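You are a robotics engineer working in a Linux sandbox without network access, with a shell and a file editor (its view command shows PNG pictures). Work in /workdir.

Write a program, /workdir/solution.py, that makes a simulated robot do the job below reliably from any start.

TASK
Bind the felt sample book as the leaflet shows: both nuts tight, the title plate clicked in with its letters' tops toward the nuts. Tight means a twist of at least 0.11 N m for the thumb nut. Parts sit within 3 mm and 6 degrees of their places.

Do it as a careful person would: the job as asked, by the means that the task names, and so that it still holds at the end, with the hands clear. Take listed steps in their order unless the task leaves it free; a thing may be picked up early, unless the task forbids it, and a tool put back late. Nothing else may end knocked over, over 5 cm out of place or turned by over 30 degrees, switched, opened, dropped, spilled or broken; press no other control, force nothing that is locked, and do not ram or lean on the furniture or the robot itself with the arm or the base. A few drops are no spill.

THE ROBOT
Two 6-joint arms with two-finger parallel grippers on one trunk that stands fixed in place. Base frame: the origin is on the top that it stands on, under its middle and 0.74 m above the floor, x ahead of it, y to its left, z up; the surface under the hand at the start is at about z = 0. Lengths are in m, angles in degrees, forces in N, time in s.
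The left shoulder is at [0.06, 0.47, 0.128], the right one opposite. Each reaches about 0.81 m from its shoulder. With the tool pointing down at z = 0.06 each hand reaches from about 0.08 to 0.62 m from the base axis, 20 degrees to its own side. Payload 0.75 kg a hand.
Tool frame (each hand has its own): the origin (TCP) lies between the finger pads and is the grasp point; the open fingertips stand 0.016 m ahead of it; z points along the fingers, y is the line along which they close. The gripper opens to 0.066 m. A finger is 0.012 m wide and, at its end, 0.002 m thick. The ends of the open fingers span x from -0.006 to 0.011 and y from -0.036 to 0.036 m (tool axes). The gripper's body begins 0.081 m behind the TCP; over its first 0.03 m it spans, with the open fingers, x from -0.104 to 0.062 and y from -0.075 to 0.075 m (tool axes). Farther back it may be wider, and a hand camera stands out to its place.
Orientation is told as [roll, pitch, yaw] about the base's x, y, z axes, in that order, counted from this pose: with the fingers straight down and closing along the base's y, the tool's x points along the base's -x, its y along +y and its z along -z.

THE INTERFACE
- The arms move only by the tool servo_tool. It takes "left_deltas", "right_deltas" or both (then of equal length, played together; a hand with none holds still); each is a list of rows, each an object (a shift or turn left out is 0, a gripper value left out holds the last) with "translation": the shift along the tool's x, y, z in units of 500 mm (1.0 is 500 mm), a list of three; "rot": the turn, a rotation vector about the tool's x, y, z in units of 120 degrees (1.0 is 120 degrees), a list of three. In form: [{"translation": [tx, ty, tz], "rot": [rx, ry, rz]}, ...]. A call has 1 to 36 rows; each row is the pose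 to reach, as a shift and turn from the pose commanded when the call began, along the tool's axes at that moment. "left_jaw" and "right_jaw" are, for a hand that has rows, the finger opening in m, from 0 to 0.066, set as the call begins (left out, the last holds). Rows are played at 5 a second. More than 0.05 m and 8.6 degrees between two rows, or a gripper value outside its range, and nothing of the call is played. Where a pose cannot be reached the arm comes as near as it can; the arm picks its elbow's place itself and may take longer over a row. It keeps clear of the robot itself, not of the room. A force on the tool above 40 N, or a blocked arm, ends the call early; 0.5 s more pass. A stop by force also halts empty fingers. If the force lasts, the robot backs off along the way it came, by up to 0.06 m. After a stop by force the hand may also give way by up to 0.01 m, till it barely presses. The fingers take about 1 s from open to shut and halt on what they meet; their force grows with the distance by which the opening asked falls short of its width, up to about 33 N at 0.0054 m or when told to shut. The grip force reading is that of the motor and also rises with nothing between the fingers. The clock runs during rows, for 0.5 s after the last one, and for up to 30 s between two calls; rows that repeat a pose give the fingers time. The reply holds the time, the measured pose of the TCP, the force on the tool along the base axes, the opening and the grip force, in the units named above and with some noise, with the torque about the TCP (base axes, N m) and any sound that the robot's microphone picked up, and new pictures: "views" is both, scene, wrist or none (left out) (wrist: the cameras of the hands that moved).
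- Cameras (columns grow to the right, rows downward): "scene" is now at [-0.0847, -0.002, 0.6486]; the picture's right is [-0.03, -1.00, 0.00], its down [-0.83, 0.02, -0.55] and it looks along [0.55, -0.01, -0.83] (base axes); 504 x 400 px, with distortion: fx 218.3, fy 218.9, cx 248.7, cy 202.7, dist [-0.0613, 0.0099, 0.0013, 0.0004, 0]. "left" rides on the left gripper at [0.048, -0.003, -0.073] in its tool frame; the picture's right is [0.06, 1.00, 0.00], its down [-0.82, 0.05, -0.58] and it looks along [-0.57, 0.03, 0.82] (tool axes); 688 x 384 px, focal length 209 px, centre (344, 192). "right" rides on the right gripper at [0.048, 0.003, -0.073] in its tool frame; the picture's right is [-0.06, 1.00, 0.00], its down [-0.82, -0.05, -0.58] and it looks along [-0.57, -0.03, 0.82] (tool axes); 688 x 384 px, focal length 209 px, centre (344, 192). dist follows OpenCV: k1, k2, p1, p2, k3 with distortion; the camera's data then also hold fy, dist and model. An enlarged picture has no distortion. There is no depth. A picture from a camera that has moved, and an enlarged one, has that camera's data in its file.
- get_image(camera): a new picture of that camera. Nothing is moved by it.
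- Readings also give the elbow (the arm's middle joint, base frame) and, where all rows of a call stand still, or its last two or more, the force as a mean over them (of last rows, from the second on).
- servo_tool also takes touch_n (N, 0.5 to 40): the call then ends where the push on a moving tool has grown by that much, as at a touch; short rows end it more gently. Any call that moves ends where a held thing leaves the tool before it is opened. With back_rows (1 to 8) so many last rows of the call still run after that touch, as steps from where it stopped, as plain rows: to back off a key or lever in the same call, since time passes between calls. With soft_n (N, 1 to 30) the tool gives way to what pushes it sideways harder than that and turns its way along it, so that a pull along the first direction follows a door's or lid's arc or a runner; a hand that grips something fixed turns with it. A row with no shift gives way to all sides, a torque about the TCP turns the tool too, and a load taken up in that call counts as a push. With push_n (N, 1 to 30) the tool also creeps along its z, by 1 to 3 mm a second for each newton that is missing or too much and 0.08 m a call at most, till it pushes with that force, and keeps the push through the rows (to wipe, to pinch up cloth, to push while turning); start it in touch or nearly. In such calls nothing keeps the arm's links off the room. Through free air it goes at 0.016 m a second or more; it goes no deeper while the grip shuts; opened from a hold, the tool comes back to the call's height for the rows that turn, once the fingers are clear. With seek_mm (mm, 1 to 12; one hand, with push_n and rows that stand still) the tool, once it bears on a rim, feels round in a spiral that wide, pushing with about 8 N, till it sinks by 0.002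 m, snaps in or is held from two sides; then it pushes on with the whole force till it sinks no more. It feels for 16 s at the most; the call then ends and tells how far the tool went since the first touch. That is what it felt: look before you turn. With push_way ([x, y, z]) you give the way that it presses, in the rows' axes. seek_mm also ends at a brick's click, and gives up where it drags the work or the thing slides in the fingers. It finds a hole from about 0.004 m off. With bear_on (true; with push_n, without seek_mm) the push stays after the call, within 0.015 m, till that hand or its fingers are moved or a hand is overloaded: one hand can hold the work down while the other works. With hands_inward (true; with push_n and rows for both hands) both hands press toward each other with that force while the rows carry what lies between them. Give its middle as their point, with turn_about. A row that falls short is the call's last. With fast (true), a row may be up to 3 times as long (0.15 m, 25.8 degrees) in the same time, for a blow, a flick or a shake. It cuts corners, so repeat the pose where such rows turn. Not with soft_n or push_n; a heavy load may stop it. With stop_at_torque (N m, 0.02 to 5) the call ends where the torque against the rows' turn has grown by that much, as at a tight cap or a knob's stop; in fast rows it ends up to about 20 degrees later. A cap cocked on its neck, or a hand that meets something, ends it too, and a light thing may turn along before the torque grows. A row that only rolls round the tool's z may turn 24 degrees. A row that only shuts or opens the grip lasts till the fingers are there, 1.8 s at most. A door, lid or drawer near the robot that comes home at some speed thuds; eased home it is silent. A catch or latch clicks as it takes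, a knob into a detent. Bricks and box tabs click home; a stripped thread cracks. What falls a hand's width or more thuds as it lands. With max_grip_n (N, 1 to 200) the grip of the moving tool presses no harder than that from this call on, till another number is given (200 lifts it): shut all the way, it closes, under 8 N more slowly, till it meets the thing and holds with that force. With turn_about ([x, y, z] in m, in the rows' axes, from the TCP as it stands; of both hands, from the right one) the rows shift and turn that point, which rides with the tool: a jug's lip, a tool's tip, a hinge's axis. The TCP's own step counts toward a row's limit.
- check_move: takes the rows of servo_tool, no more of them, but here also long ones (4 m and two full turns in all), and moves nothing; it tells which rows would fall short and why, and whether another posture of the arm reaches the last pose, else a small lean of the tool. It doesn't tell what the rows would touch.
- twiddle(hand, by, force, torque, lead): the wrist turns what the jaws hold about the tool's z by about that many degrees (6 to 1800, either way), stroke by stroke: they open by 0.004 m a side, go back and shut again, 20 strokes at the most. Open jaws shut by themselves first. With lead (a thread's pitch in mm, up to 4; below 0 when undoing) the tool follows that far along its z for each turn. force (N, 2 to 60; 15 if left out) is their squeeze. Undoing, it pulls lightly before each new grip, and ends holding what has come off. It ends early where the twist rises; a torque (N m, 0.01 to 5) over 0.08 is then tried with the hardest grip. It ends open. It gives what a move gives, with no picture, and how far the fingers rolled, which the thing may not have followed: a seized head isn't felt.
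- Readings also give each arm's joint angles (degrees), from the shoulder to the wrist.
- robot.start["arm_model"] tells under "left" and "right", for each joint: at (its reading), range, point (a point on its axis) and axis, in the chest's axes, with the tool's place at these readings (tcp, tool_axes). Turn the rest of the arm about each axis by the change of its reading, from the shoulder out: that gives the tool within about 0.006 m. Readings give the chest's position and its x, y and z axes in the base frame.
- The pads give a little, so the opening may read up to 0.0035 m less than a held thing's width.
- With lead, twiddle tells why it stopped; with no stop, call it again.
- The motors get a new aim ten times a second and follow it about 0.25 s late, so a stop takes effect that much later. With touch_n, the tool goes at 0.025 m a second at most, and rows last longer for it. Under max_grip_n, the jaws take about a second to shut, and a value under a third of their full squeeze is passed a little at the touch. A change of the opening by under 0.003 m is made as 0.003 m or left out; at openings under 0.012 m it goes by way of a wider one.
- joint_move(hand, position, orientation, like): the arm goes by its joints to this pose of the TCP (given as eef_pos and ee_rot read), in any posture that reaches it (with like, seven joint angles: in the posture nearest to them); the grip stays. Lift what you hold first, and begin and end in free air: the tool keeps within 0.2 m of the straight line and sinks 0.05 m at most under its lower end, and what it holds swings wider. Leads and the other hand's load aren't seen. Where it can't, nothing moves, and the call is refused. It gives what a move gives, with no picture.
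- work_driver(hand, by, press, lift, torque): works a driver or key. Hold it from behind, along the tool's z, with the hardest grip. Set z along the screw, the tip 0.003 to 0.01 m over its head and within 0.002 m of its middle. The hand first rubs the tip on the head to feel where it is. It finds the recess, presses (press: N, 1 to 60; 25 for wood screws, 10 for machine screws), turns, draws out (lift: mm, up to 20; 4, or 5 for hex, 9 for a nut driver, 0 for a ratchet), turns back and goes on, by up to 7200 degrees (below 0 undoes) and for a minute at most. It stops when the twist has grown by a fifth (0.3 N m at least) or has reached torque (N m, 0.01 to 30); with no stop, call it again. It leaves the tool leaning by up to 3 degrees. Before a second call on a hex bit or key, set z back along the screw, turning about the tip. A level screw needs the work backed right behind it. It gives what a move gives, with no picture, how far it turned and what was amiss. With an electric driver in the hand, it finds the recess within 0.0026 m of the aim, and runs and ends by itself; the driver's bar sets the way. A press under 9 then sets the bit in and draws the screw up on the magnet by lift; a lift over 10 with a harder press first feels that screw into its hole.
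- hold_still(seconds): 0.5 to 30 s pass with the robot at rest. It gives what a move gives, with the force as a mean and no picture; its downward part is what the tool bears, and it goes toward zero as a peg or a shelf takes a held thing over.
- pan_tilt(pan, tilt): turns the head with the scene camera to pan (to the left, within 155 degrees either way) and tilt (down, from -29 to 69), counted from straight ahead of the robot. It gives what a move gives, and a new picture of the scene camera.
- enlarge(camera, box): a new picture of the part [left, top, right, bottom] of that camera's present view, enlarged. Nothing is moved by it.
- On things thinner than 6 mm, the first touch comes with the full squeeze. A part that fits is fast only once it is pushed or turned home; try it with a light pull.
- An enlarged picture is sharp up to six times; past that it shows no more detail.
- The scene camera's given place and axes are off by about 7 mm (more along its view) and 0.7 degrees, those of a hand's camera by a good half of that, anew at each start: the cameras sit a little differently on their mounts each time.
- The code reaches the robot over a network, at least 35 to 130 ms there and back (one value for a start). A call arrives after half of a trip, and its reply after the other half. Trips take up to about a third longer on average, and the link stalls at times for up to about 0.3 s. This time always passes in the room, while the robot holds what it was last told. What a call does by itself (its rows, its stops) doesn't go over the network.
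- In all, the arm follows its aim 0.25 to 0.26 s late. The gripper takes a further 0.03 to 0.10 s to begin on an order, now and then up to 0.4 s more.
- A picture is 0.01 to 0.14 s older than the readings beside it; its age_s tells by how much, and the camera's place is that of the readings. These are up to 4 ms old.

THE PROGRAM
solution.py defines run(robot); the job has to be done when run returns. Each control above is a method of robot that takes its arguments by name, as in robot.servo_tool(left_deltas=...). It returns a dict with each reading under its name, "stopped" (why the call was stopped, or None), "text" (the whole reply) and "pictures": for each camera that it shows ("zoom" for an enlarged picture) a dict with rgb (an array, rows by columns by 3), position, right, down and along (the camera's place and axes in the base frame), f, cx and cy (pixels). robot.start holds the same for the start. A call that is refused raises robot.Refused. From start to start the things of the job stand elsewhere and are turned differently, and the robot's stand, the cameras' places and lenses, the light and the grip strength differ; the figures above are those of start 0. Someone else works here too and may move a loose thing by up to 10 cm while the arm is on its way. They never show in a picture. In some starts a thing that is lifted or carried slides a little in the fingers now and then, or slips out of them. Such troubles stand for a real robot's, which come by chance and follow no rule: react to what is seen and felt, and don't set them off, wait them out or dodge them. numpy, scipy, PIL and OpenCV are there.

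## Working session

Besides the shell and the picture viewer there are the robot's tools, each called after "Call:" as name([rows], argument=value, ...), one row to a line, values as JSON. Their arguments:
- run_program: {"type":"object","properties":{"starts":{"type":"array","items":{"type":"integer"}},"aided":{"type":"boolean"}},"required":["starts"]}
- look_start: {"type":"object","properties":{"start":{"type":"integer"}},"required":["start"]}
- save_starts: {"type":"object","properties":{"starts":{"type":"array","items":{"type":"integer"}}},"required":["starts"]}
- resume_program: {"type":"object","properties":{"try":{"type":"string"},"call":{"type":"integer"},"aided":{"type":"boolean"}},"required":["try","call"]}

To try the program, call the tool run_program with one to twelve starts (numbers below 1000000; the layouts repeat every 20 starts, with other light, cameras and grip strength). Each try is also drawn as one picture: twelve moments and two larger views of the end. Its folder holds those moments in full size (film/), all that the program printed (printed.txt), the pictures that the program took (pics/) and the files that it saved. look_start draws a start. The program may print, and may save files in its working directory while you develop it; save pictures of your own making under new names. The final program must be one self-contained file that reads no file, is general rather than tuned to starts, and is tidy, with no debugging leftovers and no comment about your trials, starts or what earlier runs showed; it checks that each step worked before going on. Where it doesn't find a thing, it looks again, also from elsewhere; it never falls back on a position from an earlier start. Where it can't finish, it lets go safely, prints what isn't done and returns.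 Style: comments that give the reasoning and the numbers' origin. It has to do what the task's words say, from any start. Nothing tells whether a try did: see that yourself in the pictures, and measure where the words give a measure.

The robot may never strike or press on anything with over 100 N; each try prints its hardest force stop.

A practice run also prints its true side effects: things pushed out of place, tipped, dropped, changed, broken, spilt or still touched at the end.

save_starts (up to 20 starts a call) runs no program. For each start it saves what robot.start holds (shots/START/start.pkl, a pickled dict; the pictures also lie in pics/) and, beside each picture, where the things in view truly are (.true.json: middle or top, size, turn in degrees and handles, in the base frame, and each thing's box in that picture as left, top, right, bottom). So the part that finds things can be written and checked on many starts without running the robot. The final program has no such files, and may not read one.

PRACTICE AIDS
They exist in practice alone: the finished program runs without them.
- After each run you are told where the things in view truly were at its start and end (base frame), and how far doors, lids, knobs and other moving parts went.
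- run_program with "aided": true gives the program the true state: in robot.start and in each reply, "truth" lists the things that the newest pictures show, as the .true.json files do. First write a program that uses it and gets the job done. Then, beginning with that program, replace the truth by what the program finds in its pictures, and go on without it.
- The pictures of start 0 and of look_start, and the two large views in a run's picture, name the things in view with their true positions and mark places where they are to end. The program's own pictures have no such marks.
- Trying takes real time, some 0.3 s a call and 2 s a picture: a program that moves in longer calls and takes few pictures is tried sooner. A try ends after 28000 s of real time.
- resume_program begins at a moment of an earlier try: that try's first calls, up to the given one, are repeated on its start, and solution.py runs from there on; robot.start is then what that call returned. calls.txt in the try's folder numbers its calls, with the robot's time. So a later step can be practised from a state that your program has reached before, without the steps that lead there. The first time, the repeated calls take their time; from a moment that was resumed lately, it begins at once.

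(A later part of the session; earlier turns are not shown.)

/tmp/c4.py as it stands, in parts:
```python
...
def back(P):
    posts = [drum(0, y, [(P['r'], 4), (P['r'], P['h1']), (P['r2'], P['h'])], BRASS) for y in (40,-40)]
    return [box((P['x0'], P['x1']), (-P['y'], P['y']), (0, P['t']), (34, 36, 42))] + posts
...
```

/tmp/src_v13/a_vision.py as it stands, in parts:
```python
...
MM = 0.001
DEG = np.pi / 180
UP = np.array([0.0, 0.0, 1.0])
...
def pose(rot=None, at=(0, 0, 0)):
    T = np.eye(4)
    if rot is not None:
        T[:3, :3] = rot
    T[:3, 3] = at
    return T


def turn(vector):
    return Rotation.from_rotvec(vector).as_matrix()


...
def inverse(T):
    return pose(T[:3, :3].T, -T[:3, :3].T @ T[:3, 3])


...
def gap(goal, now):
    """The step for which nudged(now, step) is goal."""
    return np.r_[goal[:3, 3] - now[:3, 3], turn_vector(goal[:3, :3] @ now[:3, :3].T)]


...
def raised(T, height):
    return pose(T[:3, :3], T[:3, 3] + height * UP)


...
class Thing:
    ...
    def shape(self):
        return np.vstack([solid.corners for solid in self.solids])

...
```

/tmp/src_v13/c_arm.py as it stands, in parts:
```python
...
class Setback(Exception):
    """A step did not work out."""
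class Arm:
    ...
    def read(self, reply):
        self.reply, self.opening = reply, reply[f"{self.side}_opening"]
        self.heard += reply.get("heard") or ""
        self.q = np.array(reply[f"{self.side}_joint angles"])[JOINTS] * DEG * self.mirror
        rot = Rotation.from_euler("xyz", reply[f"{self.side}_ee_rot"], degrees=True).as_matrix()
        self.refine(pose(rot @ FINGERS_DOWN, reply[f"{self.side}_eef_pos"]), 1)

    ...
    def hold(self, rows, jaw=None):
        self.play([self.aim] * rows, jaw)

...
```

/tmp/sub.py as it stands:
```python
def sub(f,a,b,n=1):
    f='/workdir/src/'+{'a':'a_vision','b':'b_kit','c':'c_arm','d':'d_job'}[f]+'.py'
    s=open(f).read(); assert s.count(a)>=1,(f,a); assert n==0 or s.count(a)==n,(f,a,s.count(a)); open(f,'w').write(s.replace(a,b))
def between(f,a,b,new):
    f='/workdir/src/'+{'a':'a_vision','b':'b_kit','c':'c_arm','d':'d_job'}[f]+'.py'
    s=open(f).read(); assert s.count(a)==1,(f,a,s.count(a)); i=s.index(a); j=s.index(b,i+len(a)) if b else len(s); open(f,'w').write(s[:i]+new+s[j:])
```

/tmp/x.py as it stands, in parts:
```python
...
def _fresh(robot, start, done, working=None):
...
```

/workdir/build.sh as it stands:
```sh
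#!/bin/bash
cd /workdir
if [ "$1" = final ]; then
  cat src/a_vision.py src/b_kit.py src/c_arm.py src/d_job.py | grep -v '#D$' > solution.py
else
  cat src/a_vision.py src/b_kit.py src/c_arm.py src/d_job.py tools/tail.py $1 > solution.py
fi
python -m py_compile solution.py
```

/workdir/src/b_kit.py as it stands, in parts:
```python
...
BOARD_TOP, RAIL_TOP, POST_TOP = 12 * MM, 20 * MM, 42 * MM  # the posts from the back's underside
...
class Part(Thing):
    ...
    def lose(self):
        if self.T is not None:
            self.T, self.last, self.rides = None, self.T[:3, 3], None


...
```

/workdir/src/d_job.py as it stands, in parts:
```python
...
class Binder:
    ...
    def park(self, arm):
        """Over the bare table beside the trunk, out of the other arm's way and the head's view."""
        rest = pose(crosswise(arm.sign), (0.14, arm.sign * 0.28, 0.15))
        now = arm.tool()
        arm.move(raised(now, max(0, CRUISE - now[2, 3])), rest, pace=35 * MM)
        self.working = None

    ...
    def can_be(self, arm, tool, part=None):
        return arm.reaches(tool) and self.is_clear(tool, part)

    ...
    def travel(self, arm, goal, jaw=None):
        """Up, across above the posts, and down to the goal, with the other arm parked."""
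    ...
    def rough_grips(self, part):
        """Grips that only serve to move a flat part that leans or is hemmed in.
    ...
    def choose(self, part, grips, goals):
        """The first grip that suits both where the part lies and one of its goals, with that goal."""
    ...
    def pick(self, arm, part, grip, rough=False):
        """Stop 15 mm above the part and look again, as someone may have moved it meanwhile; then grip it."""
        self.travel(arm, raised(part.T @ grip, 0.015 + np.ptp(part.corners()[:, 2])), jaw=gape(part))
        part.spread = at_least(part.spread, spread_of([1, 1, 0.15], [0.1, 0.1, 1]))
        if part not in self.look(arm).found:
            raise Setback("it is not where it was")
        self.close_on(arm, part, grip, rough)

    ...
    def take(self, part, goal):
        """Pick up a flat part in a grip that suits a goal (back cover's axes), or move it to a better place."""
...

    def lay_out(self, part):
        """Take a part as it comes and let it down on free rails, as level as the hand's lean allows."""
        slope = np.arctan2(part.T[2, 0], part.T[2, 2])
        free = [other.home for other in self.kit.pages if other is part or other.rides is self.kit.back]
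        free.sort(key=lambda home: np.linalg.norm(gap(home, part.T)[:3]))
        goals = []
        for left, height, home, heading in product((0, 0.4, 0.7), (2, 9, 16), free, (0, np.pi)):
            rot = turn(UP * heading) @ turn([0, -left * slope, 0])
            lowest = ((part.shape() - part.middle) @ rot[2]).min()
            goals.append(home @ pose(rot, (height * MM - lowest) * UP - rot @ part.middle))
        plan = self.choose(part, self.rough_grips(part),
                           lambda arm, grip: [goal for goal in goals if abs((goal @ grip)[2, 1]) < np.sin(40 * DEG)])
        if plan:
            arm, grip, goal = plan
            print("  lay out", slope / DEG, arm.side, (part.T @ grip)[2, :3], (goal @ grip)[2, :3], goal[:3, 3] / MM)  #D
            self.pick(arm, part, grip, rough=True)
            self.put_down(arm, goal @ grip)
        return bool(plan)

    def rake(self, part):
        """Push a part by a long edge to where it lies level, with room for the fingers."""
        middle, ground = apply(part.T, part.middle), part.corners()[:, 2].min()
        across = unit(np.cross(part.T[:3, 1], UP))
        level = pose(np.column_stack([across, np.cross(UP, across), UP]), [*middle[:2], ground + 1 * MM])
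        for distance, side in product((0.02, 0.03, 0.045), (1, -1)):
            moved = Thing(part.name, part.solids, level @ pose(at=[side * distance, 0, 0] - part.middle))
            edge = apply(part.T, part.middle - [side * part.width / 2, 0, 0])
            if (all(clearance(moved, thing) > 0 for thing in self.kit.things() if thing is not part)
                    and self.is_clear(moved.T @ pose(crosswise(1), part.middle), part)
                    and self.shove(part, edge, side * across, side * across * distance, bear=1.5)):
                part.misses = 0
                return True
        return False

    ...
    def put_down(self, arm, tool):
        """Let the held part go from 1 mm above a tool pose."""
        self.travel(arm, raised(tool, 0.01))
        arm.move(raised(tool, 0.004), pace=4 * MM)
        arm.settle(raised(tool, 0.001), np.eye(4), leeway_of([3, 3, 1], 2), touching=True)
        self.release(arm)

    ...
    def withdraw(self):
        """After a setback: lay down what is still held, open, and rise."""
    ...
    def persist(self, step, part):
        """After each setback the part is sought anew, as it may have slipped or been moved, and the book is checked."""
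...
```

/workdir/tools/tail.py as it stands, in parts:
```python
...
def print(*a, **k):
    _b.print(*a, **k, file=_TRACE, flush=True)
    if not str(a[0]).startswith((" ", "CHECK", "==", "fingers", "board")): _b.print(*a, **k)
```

```bash
cd /workdir && d=$(ls -d runs/* | tail -1); echo $d; cut -c1-420 $d/trace.txt | tail -40; ls $d
```

```text
runs/066_start234
board [ 0.36 -0.06  0.  ] [0. 0. 0.] 0.62716067
fingers 0.9746835443037974 [ 46.21  -3.58 -77.88]
  look 0 call 11 left blur 28.2 met 0.93 of 391 back cover:16/17
  look 1 call 13 left blur 2.9 met 0.94 of 409 back cover:19/28
fingers 1.0 [ 42.32   3.57 -80.67]
  look 2 call 18 right blur 26.7 met 0.94 of 422 back cover:18/19
  look 3 call 20 right blur 3.2 met 0.95 of 477 back cover:23/27
  look 4 call 23 right blur 2.5 met 0.93 of 366 back cover:16/20
  candidate [446.75  -7.75  20.  ]
  look 5 call 25 right blur 3.7 met 0.94 of 254 back cover:0/0
  ways [(133, 0), (131, 0)] [444.47  -9.29  13.04]
  look 6 call 27 right blur 1.0 met 0.94 of 347 back cover:16/20 thumb nut:19/19
  candidate [ 404.75 -144.25   20.  ]
  look 7 call 29 right blur 2.9 met 0.89 of 57 back cover:0/0 thumb nut:0/0
  ways [(136, 0)] [ 402.7  -144.32   13.17]
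CHECKPOINT 29 prepared
  look 8 call 31 right blur 1.1 met 0.86 of 565 back cover:5/8 thumb nut:17/17 thumb nut:34/38
  candidate [268.21 -65.28  20.  ]
  look 9 call 33 right blur 1.1 met 0.72 of 593 back cover:19/56 thumb nut:0/0 thumb nut:38/47
  ways [(88, 57)] [285.83 -66.55  49.96]
[[ 0.53 -0.01 -0.85  0.29]
 [ 0.    1.   -0.01 -0.07]
 [ 0.85  0.    0.53  0.05]
 [ 0.    0.    0.    1.  ]]
  lay out 57.84307759051155 right [-0.   -0.48 -0.88] [ 0.    0.1  -0.99] [ 288.55 -239.     39.29]
  look 10 call 35 right blur 1.3 met 0.88 of 571 back cover:6/9 thumb nut:2/4 thumb nut:0/0
  shut 0.0098 [ -16.6     3.     -6.62 1000.  ]
  SNAP shut 0.0098 [282.36 -63.89  32.78] [-0.87 -0.02 -0.49] [{'name': 'pink sample leaf', 'centre': [0.268, -0.064, 0.055], 'size': [0.133, 0.052, 0.005], 'yaw': -92.0, 'tilt': 133, 'foot_top_z': [0.034, 0.075]}]
  SNAP before 0.0036 [ 273.67 -236.21   26.31] [-1.   0.   0.1] [{'name': 'pink sample leaf', 'centre': [0.279, -0.236, 0.05], 'size': [0.133, 0.052, 0.005], 'yaw': -90.0, 'tilt': 84, 'foot_top_z': [0.023, 0.077]}]
  SNAP after 0.0592 [ 275.58 -235.01   66.87] [-1.    0.    0.09] [{'name': 'pink sample leaf', 'centre': [0.249, -0.236, 0.02], 'size': [0.133, 0.052, 0.005], 'yaw': -90.0, 'tilt': 162, 'foot_top_z': [0.009, 0.03]}]
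it lay badly and has been moved
real 58 cpu 22
calls.txt
film
film.png
log.pkl
look000.jpg
look001.jpg
look002.jpg
look003.jpg
look004.jpg
look005.jpg
look006.jpg
look007.jpg
look008.jpg
look009.jpg
look010.jpg
pics
printed.txt
snap0042_shut.png
snap0046_before.png
snap0049_after.png
solution.py
state0029.pkl
trace.txt
```

```bash
cd /workdir && python - <<'E'
import glob,re
for f in sorted(glob.glob('runs/*/trace.txt')):
    L=open(f).read().split('\n'); name=''
    for i,l in enumerate(L):
        if l.startswith('=='): name=l[3:]
        if l.startswith('  lay out'):
            sh=next((x for x in L[i+1:i+5] if x.startswith('  shut')),'')
            nx=next((x for x in L[i+1:i+40] if x.startswith('  ways')),'')
            print(f[5:18],name.ljust(12),re.sub(r'(\.\d)\d{4,}',r'\1',l[10:])[:62],'|',sh[7:14],'|',nx[7:30])
E
grep -l "face down" runs/*/trace.txt runs/*/printed.txt; grep -h "Stopped" runs/0[3-6]*/printed.txt | cut -c1-90 | sort | uniq -c
```

```text
050_start140/ front cover  -16.2 right [-0.01  0.14 -0.99] [ 0.   -0.14 -0.99] [ 384. -18 | 0.0502  | [(147, 0), (139, 1), (1
052_start133/ pink leaf    24.8 right [-0.   -0.21 -0.98] [ 0.    0.21 -0.98] [ 278. -183 | 0.0486  | [(207, 0), (206, 0), (2
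062_start224/ pink leaf    46.9 left [ 0.    0.4  -0.92] [ 0.   -0.4  -0.92] [298. 215.   | 0.0236  | [(184, 12), (184, 12), 
062_start224/ pink leaf    -12.1 left [ 0.01 -0.11 -0.99] [ 0.    0.11 -0.99] [298. 215.  | 0.0505  | [(204, 0), (196, 0), (1
066_start234/              57.8 right [-0.   -0.48 -0.88] [ 0.    0.1  -0.99] [ 288.55 -2 | 0.0098  | 
      1 Stopped: the green leaf could not be put in place. Not done: green leaf, spacer 1, blue le
      2 Stopped: the left camera does not show its fingers. Not done: the whole book
      1 Stopped: the pink leaf is nowhere to be seen. Not done: pink leaf, spacer 5, front cover, 
      1 Stopped: the spacer 1 could not be put in place. Not done: spacer 1, blue leaf, spacer 2, 
      1 Stopped: the spacer 3 could not be put in place. Not done: spacer 3, yellow leaf, spacer 4
      2 Stopped: the thumb nut could not be put in place. Not done: thumb nut, thumb nut, title pl
      5 Stopped: the thumb nut could not be put in place. Not done: thumb nut, title plate
      1 Stopped: the title plate could not be put in place. Not done: title plate
```

```bash
cd /workdir && python - <<'E'
import glob,re
for f in sorted(glob.glob('runs/*/printed.txt')):
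    L=open(f).read().split('\n'); name=''
    for i,l in enumerate(L):
        if l.startswith('=='): name=l[3:]
        if l.startswith('  lay out'):
            sh=next((x for x in L[i+1:i+5] if x.startswith('  shut')),'')
            nx=next((x for x in L[i+1:i+40] if x.startswith('  ways')),'')
            print(f[5:18],name.ljust(12),re.sub(r'(\.\d)\d{4,}',r'\1',l[10:])[:62],'|',sh[7:14],'|',nx[7:30])
E
grep -c "left the tool" runs/0[4-6]*/printed.txt | grep -v ":0" | wc -l; grep -h "left the tool" runs/05[6-9]*/printed.txt runs/06[23]*/printed.txt | cut -c1-50 | sort | uniq -c; grep -l "left the tool" runs/05[6-9]*/printed.txt runs/06[23]*/printed.txt
```

```text
037_start30/p spacer 3     -76.8 left [ 0.01  0.2  -0.98] [ 0.   -0.91 -0.42] [268. 215.  | 0.0017  | [(84, 0), (84, 0), (77,
038_start33/p spacer 3     -12.7 left [ 0.01 -0.11 -0.99] [ 0.    0.11 -0.99] [448. 179.  | 0.0148  | [(86, 0), (85, 1), (84,
038_start33/p front cover  0.4 left [-0.  0. -1.] [ 0. -0. -1.] [286. 179.  22.] | 0.0508  | [(171, 0), (162, 0), (1
038_start36/p spacer 1     16.4 left [-0.26 -0.14 -0.95] [-0.26  0.14 -0.96] [284. 155.   | 0.0 [   | [(86, 0), (86, 0), (74,
038_start36/p spacer 1     -1.9 left [-0.03 -0.02 -1.  ] [ 0.    0.02 -1.  ] [284. 155.   | 0.0 [   | 
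039_start36/p spacer 1     -0.1 right [-0.5   0.   -0.87] [-0.5  -0.   -0.87] [284. 155.  | 0.0149  | [(79, 0), (75, 0), (73,
20
      1 front cover: stopped in row 5 (right hand): the he
      1 green leaf: stopped in row 14 (left hand): the hel
      1 pink leaf: stopped in row 13 (left hand): the held
      2 pink leaf: stopped in row 14 (left hand): the held
      1 pink leaf: stopped in row 5 (left hand): the held 
      1 pink leaf: stopped in row 6 (left hand): the held 
      1 thumb nut: stopped in row 1 (left hand): the held 
      1 thumb nut: stopped in row 2 (left hand): the held 
runs/056_start201/printed.txt
runs/057_start211/printed.txt
runs/062_start224/printed.txt
runs/062_start229/printed.txt
runs/063_start232/printed.txt
runs/063_start234/printed.txt
```

```bash
cd /workdir && P=runs/066_start234; python tools/mont.py /tmp/m.png 2 1 1.6 $P/look009.jpg $P/snap0042_shut.png $P/snap0046_before.png $P/snap0049_after.png; sed -n 60,330p src/a_vision.py | grep -n "^def \|^class \|    def "
```

```text
1:def unit(v):
5:def nudged(T, step):
10:def gap(goal, now):
15:def level_pose(at, yaw):
19:def raised(T, height):
25:class Solid:
31:    def __init__(self, corners, colour, edges=True, holes=()):
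51:def ring(x, y, z, radius, sides):
56:def box(xs, ys, zs, colour, **more):
60:def drum(x, y, profile, colour, sides=16, **more):
65:def spread_of(shift, turning):
70:def leeway_of(shift, turning):
75:def turned_spread(spread, rot):
80:def at_least(spread, least):
87:class Thing:
93:    def __init__(self, name, solids, T, spread=None, rides=None):
96:    def shape(self):
99:    def corners(self):
108:def tones(rgb):
114:def contrasts(profiles):
120:class View:
123:    def __init__(self, picture, T):
134:    def smooth(self, scale):
139:    def project(self, points):
143:    def rays(self, pixels):
147:    def on_level(self, pixels, z):
152:    def blur(self, thing):
158:    def holds(self, pixels, margin=0):
162:def camera_pose(picture):
167:def sample(image, pixels):
178:def render(view, things, pixels):
225:def outline(view, thing, spacing):
248:class Edges:
256:    def __init__(self, view, things, wanted, scale, reach):
266:        def across(steps, sideways=0.0):
```

View /tmp/m.png

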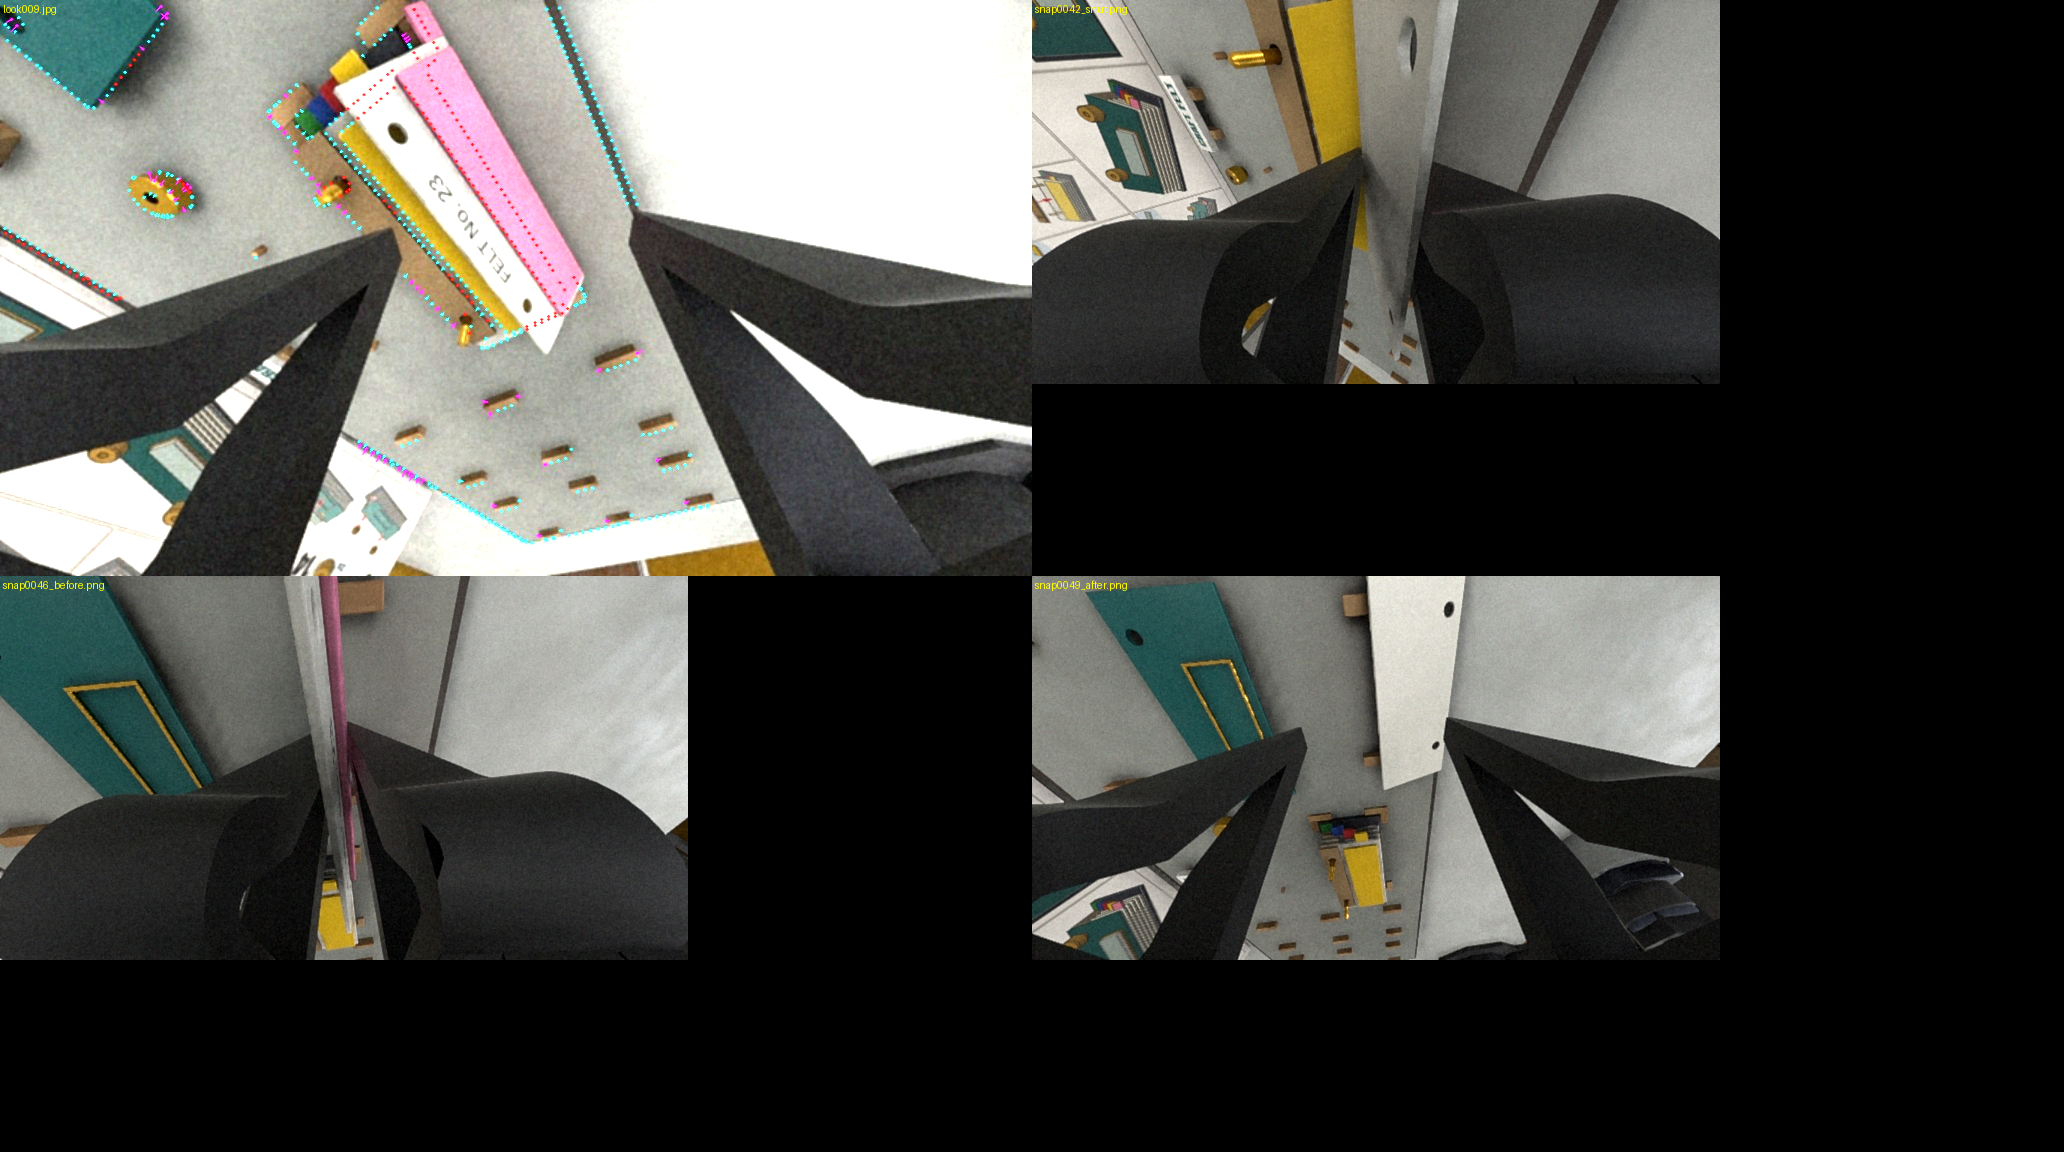

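```bash
cd /workdir && python - <<'E'
exec(open('/tmp/sub.py').read())
between('d','    def lay_out(self, part):','    def rake(self, part):','''    def lay_out(self, part):
        """Take a part as it comes and let it down on free rails, face up and as level as the hand's lean allows."""
        def goals(arm, grip):
            for slope, height, home, heading in product(range(0, 70, 12), (2, 9, 16), free, (0, np.pi)):
                rot = turn(UP * heading) @ turn([0, -side * slope * DEG, 0])
                lowest = ((part.shape() - part.middle) @ rot[2]).min()
                goal = home @ pose(rot, (height * MM - lowest) * UP - rot @ part.middle)
                if abs((goal @ grip)[2, 1]) < np.sin(40 * DEG):
                    yield goal

        side = np.copysign(1, part.T[2, 0])  # of its upper edge
        free = [other.home for other in self.kit.pages if other is part or other.rides is self.kit.back]
        free.sort(key=lambda home: np.linalg.norm(gap(home, part.T)[:3]))
        plan = self.choose(part, self.rough_grips(part), goals)
        if plan:
            arm, grip, goal = plan
            print("  lay out", np.arctan2(part.T[2, 0], part.T[2, 2]) / DEG, arm.side, (part.T @ grip)[2, :3], (goal @ grip)[2, :3], goal[:3, 3] / MM)  #D
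            self.pick(arm, part, grip, rough=True)
            if arm.opening < 0.7 * part.width:  # the lower finger has ridden over a steep edge: the pads hold its faces
                rot = turn([0, side * np.arccos(abs(grip[2, 1])), 0]) @ grip[:3, :3]
                grip = pose(rot, [part.middle[0] - side * part.width / 2, grip[1, 3], 0])
                goal = next((goal for goal in goals(arm, grip) if self.can_be(arm, goal @ grip, part)), None)
                if goal is None:
                    raise Setback("there is no room to lay it down")
                print("  swept", (goal @ grip)[2, :3], goal[:3, 3] / MM)  #D
            self.put_down(arm, goal @ grip)
        return bool(plan)

''')
E
cat > tools/dropper.py <<'E'
def _drop_loop(b, p, rounds, seed, xs=(-42, -20), finish=True):
    R = np.random.default_rng(seed); tips = pose(at=POST_TOP * UP)
    def drop(p):
        arm = b.take(p, raised(tips, 0.002))
        at = np.array([R.uniform(*xs), R.uniform(-15, 15), R.uniform(10, 25)]) * MM
        b.travel(arm, b.kit.back.T @ pose(at=at) @ tips @ inverse(arm.grip))
        print("DROP", p.name, at / MM)
        arm.hold(2, jaw=min(0.066, p.width + 0.008)); arm.hold(1, jaw=0)
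        b.withdraw(); p.lose()
    for k in range(rounds):
        print("== round", k)
        b.persist(drop, p)
        b.checkpoint("dropped")
    if finish:
        print("== finish"); b.persist(b.add_page, p)
E
cat tools/fresh.py tools/dropper.py > /tmp/x.py; cat >> /tmp/x.py <<'E'
_WATCH = "pink"
def _run(robot):
    b = _fresh(robot, 234, 8, 'left')
    p = b.kit.pages[8]; p.last = b.kit.back.T[:3, 3]
    _drop_loop(b, p, 8, 1)
    b.park(b.working)
E
./build.sh /tmp/x.py
```

```text
(no output)
```

Call:
resume_program(try="063_start234", call=416, aided=true)

```text
start 234: the program ran to its end; ended at 1476 s after 480 calls; force stops 0; side effects: none; picture: runs/067_start234/film.png
truly, at the start (base frame, m): green sample leaf middle [0.275, 0.114, 0.022], turned -90.0 degrees; spacer strip middle [0.275, 0.275, 0.022], turned -90.0 degrees; blue sample leaf middle [0.455, -0.236, 0.022], turned -90.0 degrees; spacer strip middle [0.365, 0.275, 0.022], turned -90.0 degrees; red sample leaf middle [0.455, 0.114, 0.022], turned -90.0 degrees; spacer strip middle [0.455, 0.275, 0.022], turned -90.0 degrees; yellow sample leaf middle [0.275, -0.236, 0.022], turned -90.0 degrees; spacer strip middle [0.275, -0.395, 0.022], turned -90.0 degrees; pink sample leaf middle [0.365, 0.114, 0.022], turned -90.0 degrees; spacer strip middle [0.365, -0.395, 0.022], turned -90.0 degrees; front cover middle [0.365, -0.231, 0.023], turned -90.0 degrees; thumb nut middle [0.406, -0.14, 0.019], turned -26.0 degrees; title plate middle [0.465, -0.06, 0.023], turned -90.0 degrees; back cover middle [0.305, -0.06, 0.033], turned -90.0 degrees; sample book kit board middle [0.365, -0.06, 0.01], turned -90.0 degrees; leaflet middle [0.619, -0.029,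 0.133], turned -90.0 degrees
truly, at the end (base frame, m): green sample leaf middle [0.305, -0.062, 0.019], turned -90.0 degrees; blue sample leaf middle [0.306, -0.061, 0.024], turned -90.0 degrees; red sample leaf middle [0.306, -0.061, 0.029], turned -90.0 degrees; spacer strip middle [0.323, -0.059, 0.03], turned -90.0 degrees; yellow sample leaf middle [0.306, -0.062, 0.034], turned -90.0 degrees; spacer strip middle [0.324, -0.061, 0.035], turned -90.0 degrees; pink sample leaf middle [0.306, -0.062, 0.039], turned -90.0 degrees; spacer strip middle [0.365, -0.395, 0.022], turned -90.0 degrees; front cover middle [0.365, -0.231, 0.023], turned -90.0 degrees; thumb nut middle [0.406, -0.14, 0.019], turned -26.0 degrees; thumb nut middle [0.448, -0.005, 0.019], turned -163.0 degrees; title plate middle [0.465, -0.06, 0.023], turned -90.0 degrees; back cover middle [0.306, -0.06, 0.033], turned -90.0 degrees; sample book kit board middle [0.365, -0.06, 0.01], turned -90.0 degrees
pink leaf: it lay badly and has been moved
DROP pink leaf [-30.74  13.51  12.16]
pink leaf: it lay badly and has been moved
pink leaf: it lay badly and has been moved
pink leaf: it lay badly and has been moved
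DROP pink leaf [-21.13  -5.65  16.35]
pink leaf: it lay badly and has been moved
DROP pink leaf [-23.79  -2.72  18.24]
pink leaf: it lay badly and has been moved
DROP pink leaf [-41.39   7.61  18.07]
pink leaf: it lay badly and has been moved
pink leaf: it lay badly and has been moved
DROP pink leaf [-34.75   8.65  14.55]
pink leaf: it lay badly and has been moved
DROP pink leaf [-32.02 -10.98  16.05]
pink leaf: it lay badly and has been moved
DROP pink leaf [-37.52  -7.13  21.26]
pink leaf: it lay badly and has been moved
pink leaf: it lay badly and has been moved
DROP pink leaf [-35.83  -0.44  24.71]
pink leaf: it lay badly and has been moved
real 614 cpu 222
```

```bash
cd /workdir && d=$(ls -d runs/* | tail -1); echo $d; grep -v "^  look\|candidate\|CHECK" $d/trace.txt | sed "s/'name': 'pink sample leaf', //; s/'size': \[[^]]*\], //" | cut -c1-220 | tail -150
```

```text
runs/067_start234
board [ 0.36 -0.06  0.  ] [0. 0. 0.] 0.62716067
fingers 0.9493670886075949 [ 46.23  -3.56 -77.87]
fingers 1.0 [ 42.32   3.57 -80.67]
  ways [(138, 0), (123, 0)] [444.48  -9.28  13.03]
  ways [(121, 0)] [ 402.77 -144.33   13.16]
== round 0
  ways [(97, 57), (94, 57)] [285.86 -66.58  49.89]
  lay out 57.755083199241156 right [-0.   -0.48 -0.88] [ 0.    0.29 -0.96] [ 289.61 -239.     38.15]
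  shut 0.0118 [ -18.63    2.78   -4.42 1000.  ]
  SNAP shut 0.0118 [279.42 -64.12  32.16] [-0.87 -0.02 -0.49] [{'centre': [0.272, -0.062, 0.053], 'yaw': -90.0, 'tilt': 105, 'foot_top_z': [0.027, 0.079]}]
  swept [ 0.    0.5  -0.87] [ 281.   -239.     74.11]
  SNAP before 0.0036 [ 258.99 -235.33   37.14] [-0.87  0.    0.49] [{'centre': [0.275, -0.233, 0.059], 'yaw': -90.0, 'tilt': 61, 'foot_top_z': [0.033, 0.084]}]
  SNAP after 0.0592 [ 260.08 -235.36   75.58] [-0.87  0.01  0.49] [{'centre': [0.264, -0.233, 0.022], 'yaw': -91.0, 'tilt': 0, 'foot_top_z': [0.02, 0.025]}]
pink leaf: it lay badly and has been moved
  ways [(199, 0), (199, 0), (199, 0), (199, 0), (199, 0), (197, 0), (196, 0), (196, 0)] [ 279.05 -236.31   20.59]
  shut 0.0508 [ -16.88    3.19    0.91 1000.  ]
DROP pink leaf [-30.74  13.51  12.16]
== round 1
  ways [(140, 38), (139, 38), (137, 38), (136, 38), (135, 38)] [284.87 -51.15  40.41]
  shoved pink leaf 0 0 [291.1  -51.13  45.43] [-45.     0.03  -0.  ] [ 0.29 -1.6  -2.63] [-0.9, -2.2, -2.5]
pink leaf: it lay badly and has been moved
  ways [(167, 29), (167, 29), (160, 29), (157, 29), (153, 29), (153, 29)] [275.1  -51.33  34.22]
  shoved pink leaf 0 0 [282.14 -51.5   38.12] [-30.     0.37  -0.  ] [-1.67 -0.6  -4.59] [0.5, 3.2, -1.5]
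pink leaf: it lay badly and has been moved
  ways [(138, 24), (135, 24), (133, 24), (133, 25), (131, 25), (131, 25), (116, 22), (104, 26)] [269.05 -51.59  30.26]
  lay out 24.505942615659258 right [ 0.   -0.41 -0.91] [ 0.  0. -1.] [ 290. -239.   22.]
  shut 0.0288 [ -22.86    2.69    0.6  1000.  ]
  SNAP shut 0.0288 [247.56 -48.8   22.04] [-0.92 -0.01 -0.4 ] [{'centre': [0.259, -0.049, 0.025], 'yaw': -90.0, 'tilt': 24, 'foot_top_z': [0.012, 0.038]}]
  swept [ 0.    0.5  -0.87] [ 281.   -239.     74.11]
  SNAP before 0.0288 [ 258.96 -235.77   36.98] [-0.87  0.    0.49] [{'centre': [0.27, -0.235, 0.033], 'yaw': -90.0, 'tilt': 29, 'foot_top_z': [0.017, 0.049]}]
  SNAP after 0.0588 [ 258.38 -237.36   75.63] [-0.87  0.    0.49] [{'centre': [0.269, -0.235, 0.022], 'yaw': -91.0, 'tilt': 0, 'foot_top_z': [0.02, 0.025]}]
pink leaf: it lay badly and has been moved
  ways [(212, 0), (195, 0), (191, 0), (189, 0)] [ 283.3  -238.66   20.26]
  shut 0.0508 [ -17.71    3.18    0.44 1000.  ]
DROP pink leaf [-21.13  -5.65  16.35]
== round 2
  ways [(116, 54), (115, 54), (114, 54)] [288.2  -72.33  48.79]
  lay out 54.436591929606124 right [-0.   -0.46 -0.89] [ 0.    0.26 -0.96] [ 289.61 -239.     38.15]
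  shut 0.0173 [ -18.9     4.02   -5.25 1000.  ]
  SNAP shut 0.0173 [281.36 -68.73  30.97] [-0.88 -0.02 -0.47] [{'centre': [0.275, -0.068, 0.051], 'yaw': -90.0, 'tilt': 97, 'foot_top_z': [0.024, 0.077]}]
  swept [ 0.    0.5  -0.87] [ 281.   -239.     74.11]
  SNAP before 0.0036 [ 260.31 -234.5    37.47] [-0.87  0.    0.5 ] [{'centre': [0.274, -0.234, 0.055], 'yaw': -90.0, 'tilt': 60, 'foot_top_z': [0.03, 0.08]}]
  SNAP after 0.059 [ 260.57 -234.75   75.39] [-0.87  0.01  0.5 ] [{'centre': [0.265, -0.234, 0.022], 'yaw': -91.0, 'tilt': 0, 'foot_top_z': [0.02, 0.025]}]
pink leaf: it lay badly and has been moved
  ways [(210, 0), (202, 0), (200, 0), (200, 0), (200, 0), (200, 0), (199, 0), (199, 0)] [ 279.4  -237.23   20.48]
  shut 0.0508 [ -17.6     3.79    0.94 1000.  ]
DROP pink leaf [-23.79  -2.72  18.24]
== round 3
  ways [(126, 49), (124, 49), (123, 49), (123, 49)] [286.85 -68.58  46.33]
  lay out 49.51545492237059 right [-0.   -0.42 -0.91] [ 0.    0.42 -0.91] [ 290. -239.   36.]
  shut 0.0094 [ -17.39    8.12   -0.61 1000.  ]
  SNAP shut 0.0094 [275.79 -60.77  33.26] [-0.9  -0.01 -0.43] [{'centre': [0.273, -0.065, 0.045], 'yaw': -90.0, 'tilt': 102, 'foot_top_z': [0.019, 0.071]}]
  swept [ 0.    0.5  -0.87] [ 281.   -239.     74.11]
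  SNAP before 0.0036 [ 259.66 -235.27   37.21] [-0.87  0.    0.5 ] [{'centre': [0.266, -0.238, 0.043], 'yaw': -89.0, 'tilt': 60, 'foot_top_z': [0.017, 0.069]}]
  SNAP after 0.0595 [ 259.46 -237.9    74.67] [-0.87  0.01  0.49] [{'centre': [0.264, -0.239, 0.022], 'yaw': -92.0, 'tilt': 0, 'foot_top_z': [0.02, 0.025]}]
pink leaf: it lay badly and has been moved
  ways [(206, 0), (201, 0), (198, 0), (194, 0), (193, 0), (193, 0), (191, 0), (186, 0)] [ 278.69 -242.98   20.39]
  shut 0.0508 [ -18.12    3.71    0.18 1000.  ]
DROP pink leaf [-41.39   7.61  18.07]
== round 4
  ways [(164, 30), (162, 30), (159, 30), (153, 31), (153, 30), (152, 31)] [276.75 -58.27  35.09]
  shoved pink leaf 0 0 [283.64 -58.27  39.15] [-45.     0.09  -0.  ] [-0.09  0.26 -2.24] [2.3, 5.3, -0.2]
pink leaf: it lay badly and has been moved
  ways [(184, 25), (179, 25), (176, 26), (158, 26), (158, 26)] [270.59 -58.91  29.84]
  lay out 25.279908089749817 right [ 0.   -0.43 -0.9 ] [ 0.  0. -1.] [ 290. -239.   22.]
  shut 0.0288 [ -23.5     3.06    1.03 1000.  ]
  SNAP shut 0.0288 [248.54 -55.5   22.41] [-0.91 -0.02 -0.42] [{'centre': [0.259, -0.056, 0.025], 'yaw': -90.0, 'tilt': 26, 'foot_top_z': [0.012, 0.039]}]
  swept [ 0.    0.5  -0.87] [ 281.   -239.     74.11]
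  SNAP before 0.0288 [ 259.52 -235.78   37.05] [-0.87  0.    0.5 ] [{'centre': [0.27, -0.236, 0.033], 'yaw': -90.0, 'tilt': 30, 'foot_top_z': [0.017, 0.049]}]
  SNAP after 0.0588 [ 261.02 -235.44   76.08] [-0.87  0.    0.49] [{'centre': [0.268, -0.237, 0.022], 'yaw': -91.0, 'tilt': 0, 'foot_top_z': [0.02, 0.025]}]
pink leaf: it lay badly and has been moved
  ways [(207, 0), (198, 0), (197, 0), (197, 0), (196, 0), (196, 0), (195, 0), (194, 0)] [ 282.6  -240.19   20.34]
  shut 0.0508 [ -18.18    4.44    1.15 1000.  ]
DROP pink leaf [-34.75   8.65  14.55]
== round 5
  ways [(148, 34), (148, 34), (147, 34), (147, 34), (141, 34)] [281.98 -56.92  37.69]
  lay out 34.43869080152896 right [ 0.01 -0.57 -0.82] [ 0.  0. -1.] [ 290. -239.   22.]
  shut 0.0288 [ -21.88    1.93   -0.45 1000.  ]
  SNAP shut 0.0288 [263.38 -55.66  25.66] [-0.81 -0.02 -0.59] [{'centre': [0.273, -0.055, 0.03], 'yaw': -89.0, 'tilt': 37, 'foot_top_z': [0.012, 0.049]}]
  swept [ 0.    0.5  -0.87] [ 281.   -239.     74.11]
  SNAP before 0.0288 [ 259.93 -234.52   37.78] [-0.87  0.    0.49] [{'centre': [0.27, -0.234, 0.034], 'yaw': -91.0, 'tilt': 29, 'foot_top_z': [0.019, 0.049]}]
  SNAP after 0.0588 [ 260.02 -235.09   76.33] [-0.87 -0.    0.49] [{'centre': [0.267, -0.234, 0.022], 'yaw': -90.0, 'tilt': 0, 'foot_top_z': [0.02, 0.025]}]
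pink leaf: it lay badly and has been moved
  ways [(207, 0), (192, 0), (188, 0), (187, 0)] [ 281.68 -237.03   20.44]
  shut 0.0508 [ -16.72    4.24    0.83 1000.  ]
DROP pink leaf [-32.02 -10.98  16.05]
== round 6
  ways [(145, 35), (145, 35), (144, 35), (142, 36), (139, 36), (138, 36)] [283.2  -76.44  38.73]
  lay out 35.94462101267271 right [-0.21 -0.59 -0.78] [-0.26  0.   -0.97] [ 290. -239.   22.]
  shut 0.0287 [ -21.76    1.09    2.06 1000.  ]
  SNAP shut 0.0287 [263.65 -75.94  28.19] [-0.79 -0.02 -0.61] [{'centre': [0.274, -0.074, 0.031], 'yaw': -89.0, 'tilt': 40, 'foot_top_z': [0.012, 0.05]}]
  swept [-0.22  0.5  -0.84] [ 281.   -239.     74.11]
  SNAP before 0.0287 [ 259.42 -234.84   37.19] [-0.87  0.01  0.49] [{'centre': [0.269, -0.233, 0.031], 'yaw': -90.0, 'tilt': 27, 'foot_top_z': [0.017, 0.045]}]
  SNAP after 0.0587 [ 259.65 -235.99   77.52] [-0.87  0.    0.49] [{'centre': [0.268, -0.233, 0.022], 'yaw': -91.0, 'tilt': 0, 'foot_top_z': [0.02, 0.025]}]
pink leaf: it lay badly and has been moved
  ways [(213, 0), (206, 0), (204, 0), (203, 0), (195, 0), (190, 0), (190, 0), (185, 0)] [ 282.3  -236.1    20.45]
  shut 0.0508 [ -17.61    3.73    0.39 1000.  ]
DROP pink leaf [-37.52  -7.13  21.26]
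== round 7
  ways [(152, 31), (145, 32), (143, 32), (142, 32), (141, 32), (124, 30)] [278.74 -69.91  35.97]
  shoved pink leaf 0 0 [285.54 -69.96  40.18] [-45.     0.45  -0.  ] [ 0.29 -0.56 -3.52] [2.4, 4.3, -0.7]
pink leaf: it lay badly and has been moved
  ways [(126, 26), (125, 25), (123, 26), (122, 25), (117, 26)] [270.72 -70.11  31.12]
  lay out 24.979892108112505 right [ 0.   -0.42 -0.91] [ 0.  0. -1.] [ 290. -239.   22.]
  shut 0.0288 [ -24.48    3.76    1.41 1000.  ]
  SNAP shut 0.0288 [247.89 -66.55  22.3 ] [-0.91 -0.02 -0.42] [{'centre': [0.258, -0.067, 0.025], 'yaw': -89.0, 'tilt': 25, 'foot_top_z': [0.012, 0.038]}]
  swept [ 0.    0.5  -0.87] [ 281.   -239.     74.11]
  SNAP before 0.0288 [ 258.07 -236.14   36.04] [-0.87 -0.    0.49] [{'centre': [0.269, -0.236, 0.032], 'yaw': -90.0, 'tilt': 29, 'foot_top_z': [0.017, 0.047]}]
  SNAP after 0.0588 [ 257.67 -236.56   73.91] [-0.87  0.    0.49] [{'centre': [0.273, -0.237, 0.022], 'yaw': -90.0, 'tilt': 0, 'foot_top_z': [0.02, 0.025]}]
pink leaf: it lay badly and has been moved
  ways [(211, 0), (203, 0), (202, 0), (202, 0), (201, 0), (201, 0), (201, 0), (201, 0)] [ 287.64 -239.64   20.43]
  shut 0.0508 [ -17.63    3.54    0.39 1000.  ]
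DROP pink leaf [-35.83  -0.44  24.71]
== finish
  ways [(147, 35), (146, 35), (144, 35), (143, 35), (141, 35)] [282.05 -63.17  38.28]
  lay out 35.3189252523467 right [ 0.01 -0.58 -0.82] [ 0.  0. -1.] [ 290. -239.   22.]
  shut 0.0288 [ -24.37    1.72   -0.35 1000.  ]
  SNAP shut 0.0288 [261.61 -62.21  24.45] [-0.81 -0.03 -0.59] [{'centre': [0.271, -0.061, 0.029], 'yaw': -89.0, 'tilt': 37, 'foot_top_z': [0.012, 0.047]}]
  swept [ 0.    0.5  -0.87] [ 281.   -239.     74.11]
  SNAP before 0.0288 [ 258.41 -236.99   36.91] [-0.87 -0.    0.5 ] [{'centre': [0.269, -0.236, 0.033], 'yaw': -91.0, 'tilt': 30, 'foot_top_z': [0.018, 0.049]}]
  SNAP after 0.0588 [ 260.74 -237.74   77.95] [-0.87  0.    0.49] [{'centre': [0.267, -0.236, 0.022], 'yaw': -90.0, 'tilt': 0, 'foot_top_z': [0.02, 0.025]}]
pink leaf: it lay badly and has been moved
  ways [(208, 0), (198, 0), (197, 0), (194, 0), (192, 0), (191, 0), (191, 0), (188, 0)] [ 281.47 -239.61   20.47]
  shut 0.0508 [ -17.24    3.25    0.5  1000.  ]
   back moved [ 0.74  0.12  0.01 -0.01  0.01  0.41] grip [ 0.07  0.07 -0.04 -0.05 -0.22  0.12]
   beside [-23.83   0.27   7.6   -0.17   0.18  -0.51] [-0.6, 0.6, -1.2]
   aligned [ 0.38 -0.09  3.31 -0.22  0.02  0.09] [-1.4, -3.1, -2.3]
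   engaged [ 0.37 -0.63 -1.99 -0.69  0.28  0.15] [-0.8, -1.3, -0.5]
   engaged [-0.1  -0.6  -3.58 -0.79  0.48  0.11] [-0.6, -0.1, -2.3]
   back moved [-0.05  0.73 -0.01 -0.02 -0.    0.07] grip [-0.47  0.    0.28 -0.16 -0.16  0.03]
   seen [-0.13 -0.71 -3.61 -0.75  0.64  0.09] [-0.6, -0.1, -2.3]
   centred [ 0.12  0.26 -5.59 -0.6   0.54 -0.18] [0.7, 0.7, 0.1]
   ledge [ -0.58  -0.78 -12.93  -1.31   1.1   -0.07] [0.3, -0.7, 0.0]
  SNAP before 0.0508 [302.4  -61.91  41.92] [-1.   -0.01  0.02] [{'centre': [0.306, -0.062, 0.043], 'yaw': -89.0, 'tilt': 2, 'foot_top_z': [0.039, 0.048]}]
  SNAP after 0.0588 [304.24 -61.07  83.71] [-1.   -0.01  0.01] [{'centre': [0.306, -0.062, 0.039], 'yaw': -90.0, 'tilt': 1, 'foot_top_z': [0.036, 0.041]}]
  lies True 1.00 [-0.06 -0.46  0.13 -0.11 -0.54  0.2 ]
real 614 cpu 222
```

```bash
cd /workdir && python - <<'E'
exec(open('/tmp/sub.py').read())
sub('d','if arm.opening < 0.7 * part.width:  # the lower','if arm.opening < part.width / 2:  # the lower')
E
sed -i 's/def _drop_loop(b, p, rounds, seed, xs=(-42, -20), finish=True):/def _drop_loop(b, p, rounds, seed, xs=(-42, -20), ys=(-15, 15), finish=True):/; s/R.uniform(-15, 15), R/R.uniform(*ys), R/' tools/dropper.py
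cat tools/fresh.py tools/dropper.py > /tmp/x.py; cat >> /tmp/x.py <<'E'
_WATCH = "front cover"
def _run(robot):
    global _WATCH
    b = _fresh(robot, 234, 8, 'left')
    p = b.kit.pages[8]; p.last = b.kit.back.T[:3, 3]
    _WATCH = "pink"
    _drop_loop(b, p, 2, 2, xs=(-36, -32))
    _WATCH = "front cover"
    b.persist(b.add_page, b.kit.pages[9])
    _drop_loop(b, b.kit.cover, 8, 3, xs=(-40, -16))
    b.park(b.working)
E
./build.sh /tmp/x.py
cat > tools/dropsum.sh <<'E'
d=${1:-$(ls -d /workdir/runs/* | tail -1)}; echo $d; grep -v "^  look\|candidate\|CHECK\|back moved\|beside\|aligned\|engaged\|  seen\|centred\|ledge\|  down" $d/trace.txt | sed "s/'name': '[^']*', //; s/'size': \[[^]]*\], //; s/ways \[\((-*[0-9]*, [0-9]*)\), [^]]*\]/ways \1/" | cut -c1-190
E
chmod +x tools/dropsum.sh
```

```text
(no output)
```

Call:
resume_program(try="063_start234", call=416, aided=true)

```text
start 234: the program ran to its end; ended at 1304 s after 386 calls; force stops 0; side effects: none; picture: runs/068_start234/film.png
truly, at the start (base frame, m): green sample leaf middle [0.275, 0.114, 0.022], turned -90.0 degrees; spacer strip middle [0.275, 0.275, 0.022], turned -90.0 degrees; blue sample leaf middle [0.455, -0.236, 0.022], turned -90.0 degrees; spacer strip middle [0.365, 0.275, 0.022], turned -90.0 degrees; red sample leaf middle [0.455, 0.114, 0.022], turned -90.0 degrees; spacer strip middle [0.455, 0.275, 0.022], turned -90.0 degrees; yellow sample leaf middle [0.275, -0.236, 0.022], turned -90.0 degrees; spacer strip middle [0.275, -0.395, 0.022], turned -90.0 degrees; pink sample leaf middle [0.365, 0.114, 0.022], turned -90.0 degrees; spacer strip middle [0.365, -0.395, 0.022], turned -90.0 degrees; front cover middle [0.365, -0.231, 0.023], turned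 -90.0 degrees; thumb nut middle [0.406, -0.14, 0.019], turned -26.0 degrees; title plate middle [0.465, -0.06, 0.023], turned -90.0 degrees; back cover middle [0.305, -0.06, 0.033], turned -90.0 degrees; sample book kit board middle [0.365, -0.06, 0.01], turned -90.0 degrees; leaflet middle [0.619, -0.029, 0.133], turned -90.0 degrees
truly, at the end (base frame, m): green sample leaf middle [0.305, -0.062, 0.019], turned -90.0 degrees; blue sample leaf middle [0.306, -0.061, 0.024], turned -90.0 degrees; red sample leaf middle [0.306, -0.061, 0.029], turned -90.0 degrees; yellow sample leaf middle [0.306, -0.061, 0.034], turned -90.0 degrees; spacer strip middle [0.324, -0.059, 0.035], turned -90.0 degrees; pink sample leaf middle [0.305, -0.062, 0.039], turned -90.0 degrees; spacer strip middle [0.323, -0.06, 0.04], turned -90.0 degrees; front cover middle [0.259, -0.066, 0.026], turned -90.0 degrees; thumb nut middle [0.406, -0.14, 0.019], turned -26.0 degrees; thumb nut middle [0.448, -0.005, 0.019], turned -163.0 degrees; title plate middle [0.465, -0.06, 0.023], turned -90.0 degrees; back cover middle [0.306, -0.06, 0.033], turned -90.0 degrees; sample book kit board middle [0.365, -0.06, 0.01], turned -90.0 degrees; leaflet middle [0.619, -0.029, 0.133], turned -90.0 degrees
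pink leaf: it lay badly and has been moved
DROP pink leaf [-34.95  -6.05  22.21]
pink leaf: it lay badly and has been moved
DROP pink leaf [-35.63   3.    20.93]
pink leaf: it lay badly and has been moved
pink leaf: it lay badly and has been moved
pink leaf: no grip reaches it
pink leaf: it lay badly and has been moved
DROP front cover [-37.94  -7.9   22.02]
front cover: it lay badly and has been moved
front cover: the fingers missed it
front cover: no grip reaches it
front cover: it lay badly and has been moved
front cover: no grip reaches it
front cover: no grip reaches it
front cover: no grip reaches it
front cover: no grip reaches it
front cover: no grip reaches it
front cover: no grip reaches it
front cover: no grip reaches it
front cover: no grip reaches it
Traceback (most recent call last):
  File "solution.py", line 1968, in run
    _run(_Logged(robot))
    ~~~~^^^^^^^^^^^^^^^^
  File "solution.py", line 2050, in _run
    _drop_loop(b, b.kit.cover, 8, 3, xs=(-40, -16))
    ~~~~~~~~~~^^^^^^^^^^^^^^^^^^^^^^^^^^^^^^^^^^^^^
  File "solution.py", line 2037, in _drop_loop
    b.persist(drop, p)
    ~~~~~~~~~^^^^^^^^^
  File "solution.py", line 1884, in persist
    raise Setback(f"the {part.name} " + ("is nowhere to be seen" if part.T is None else "does not go in place"))
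<run_path>.Setback: the front cover does not go in place

real 568 cpu 246
```

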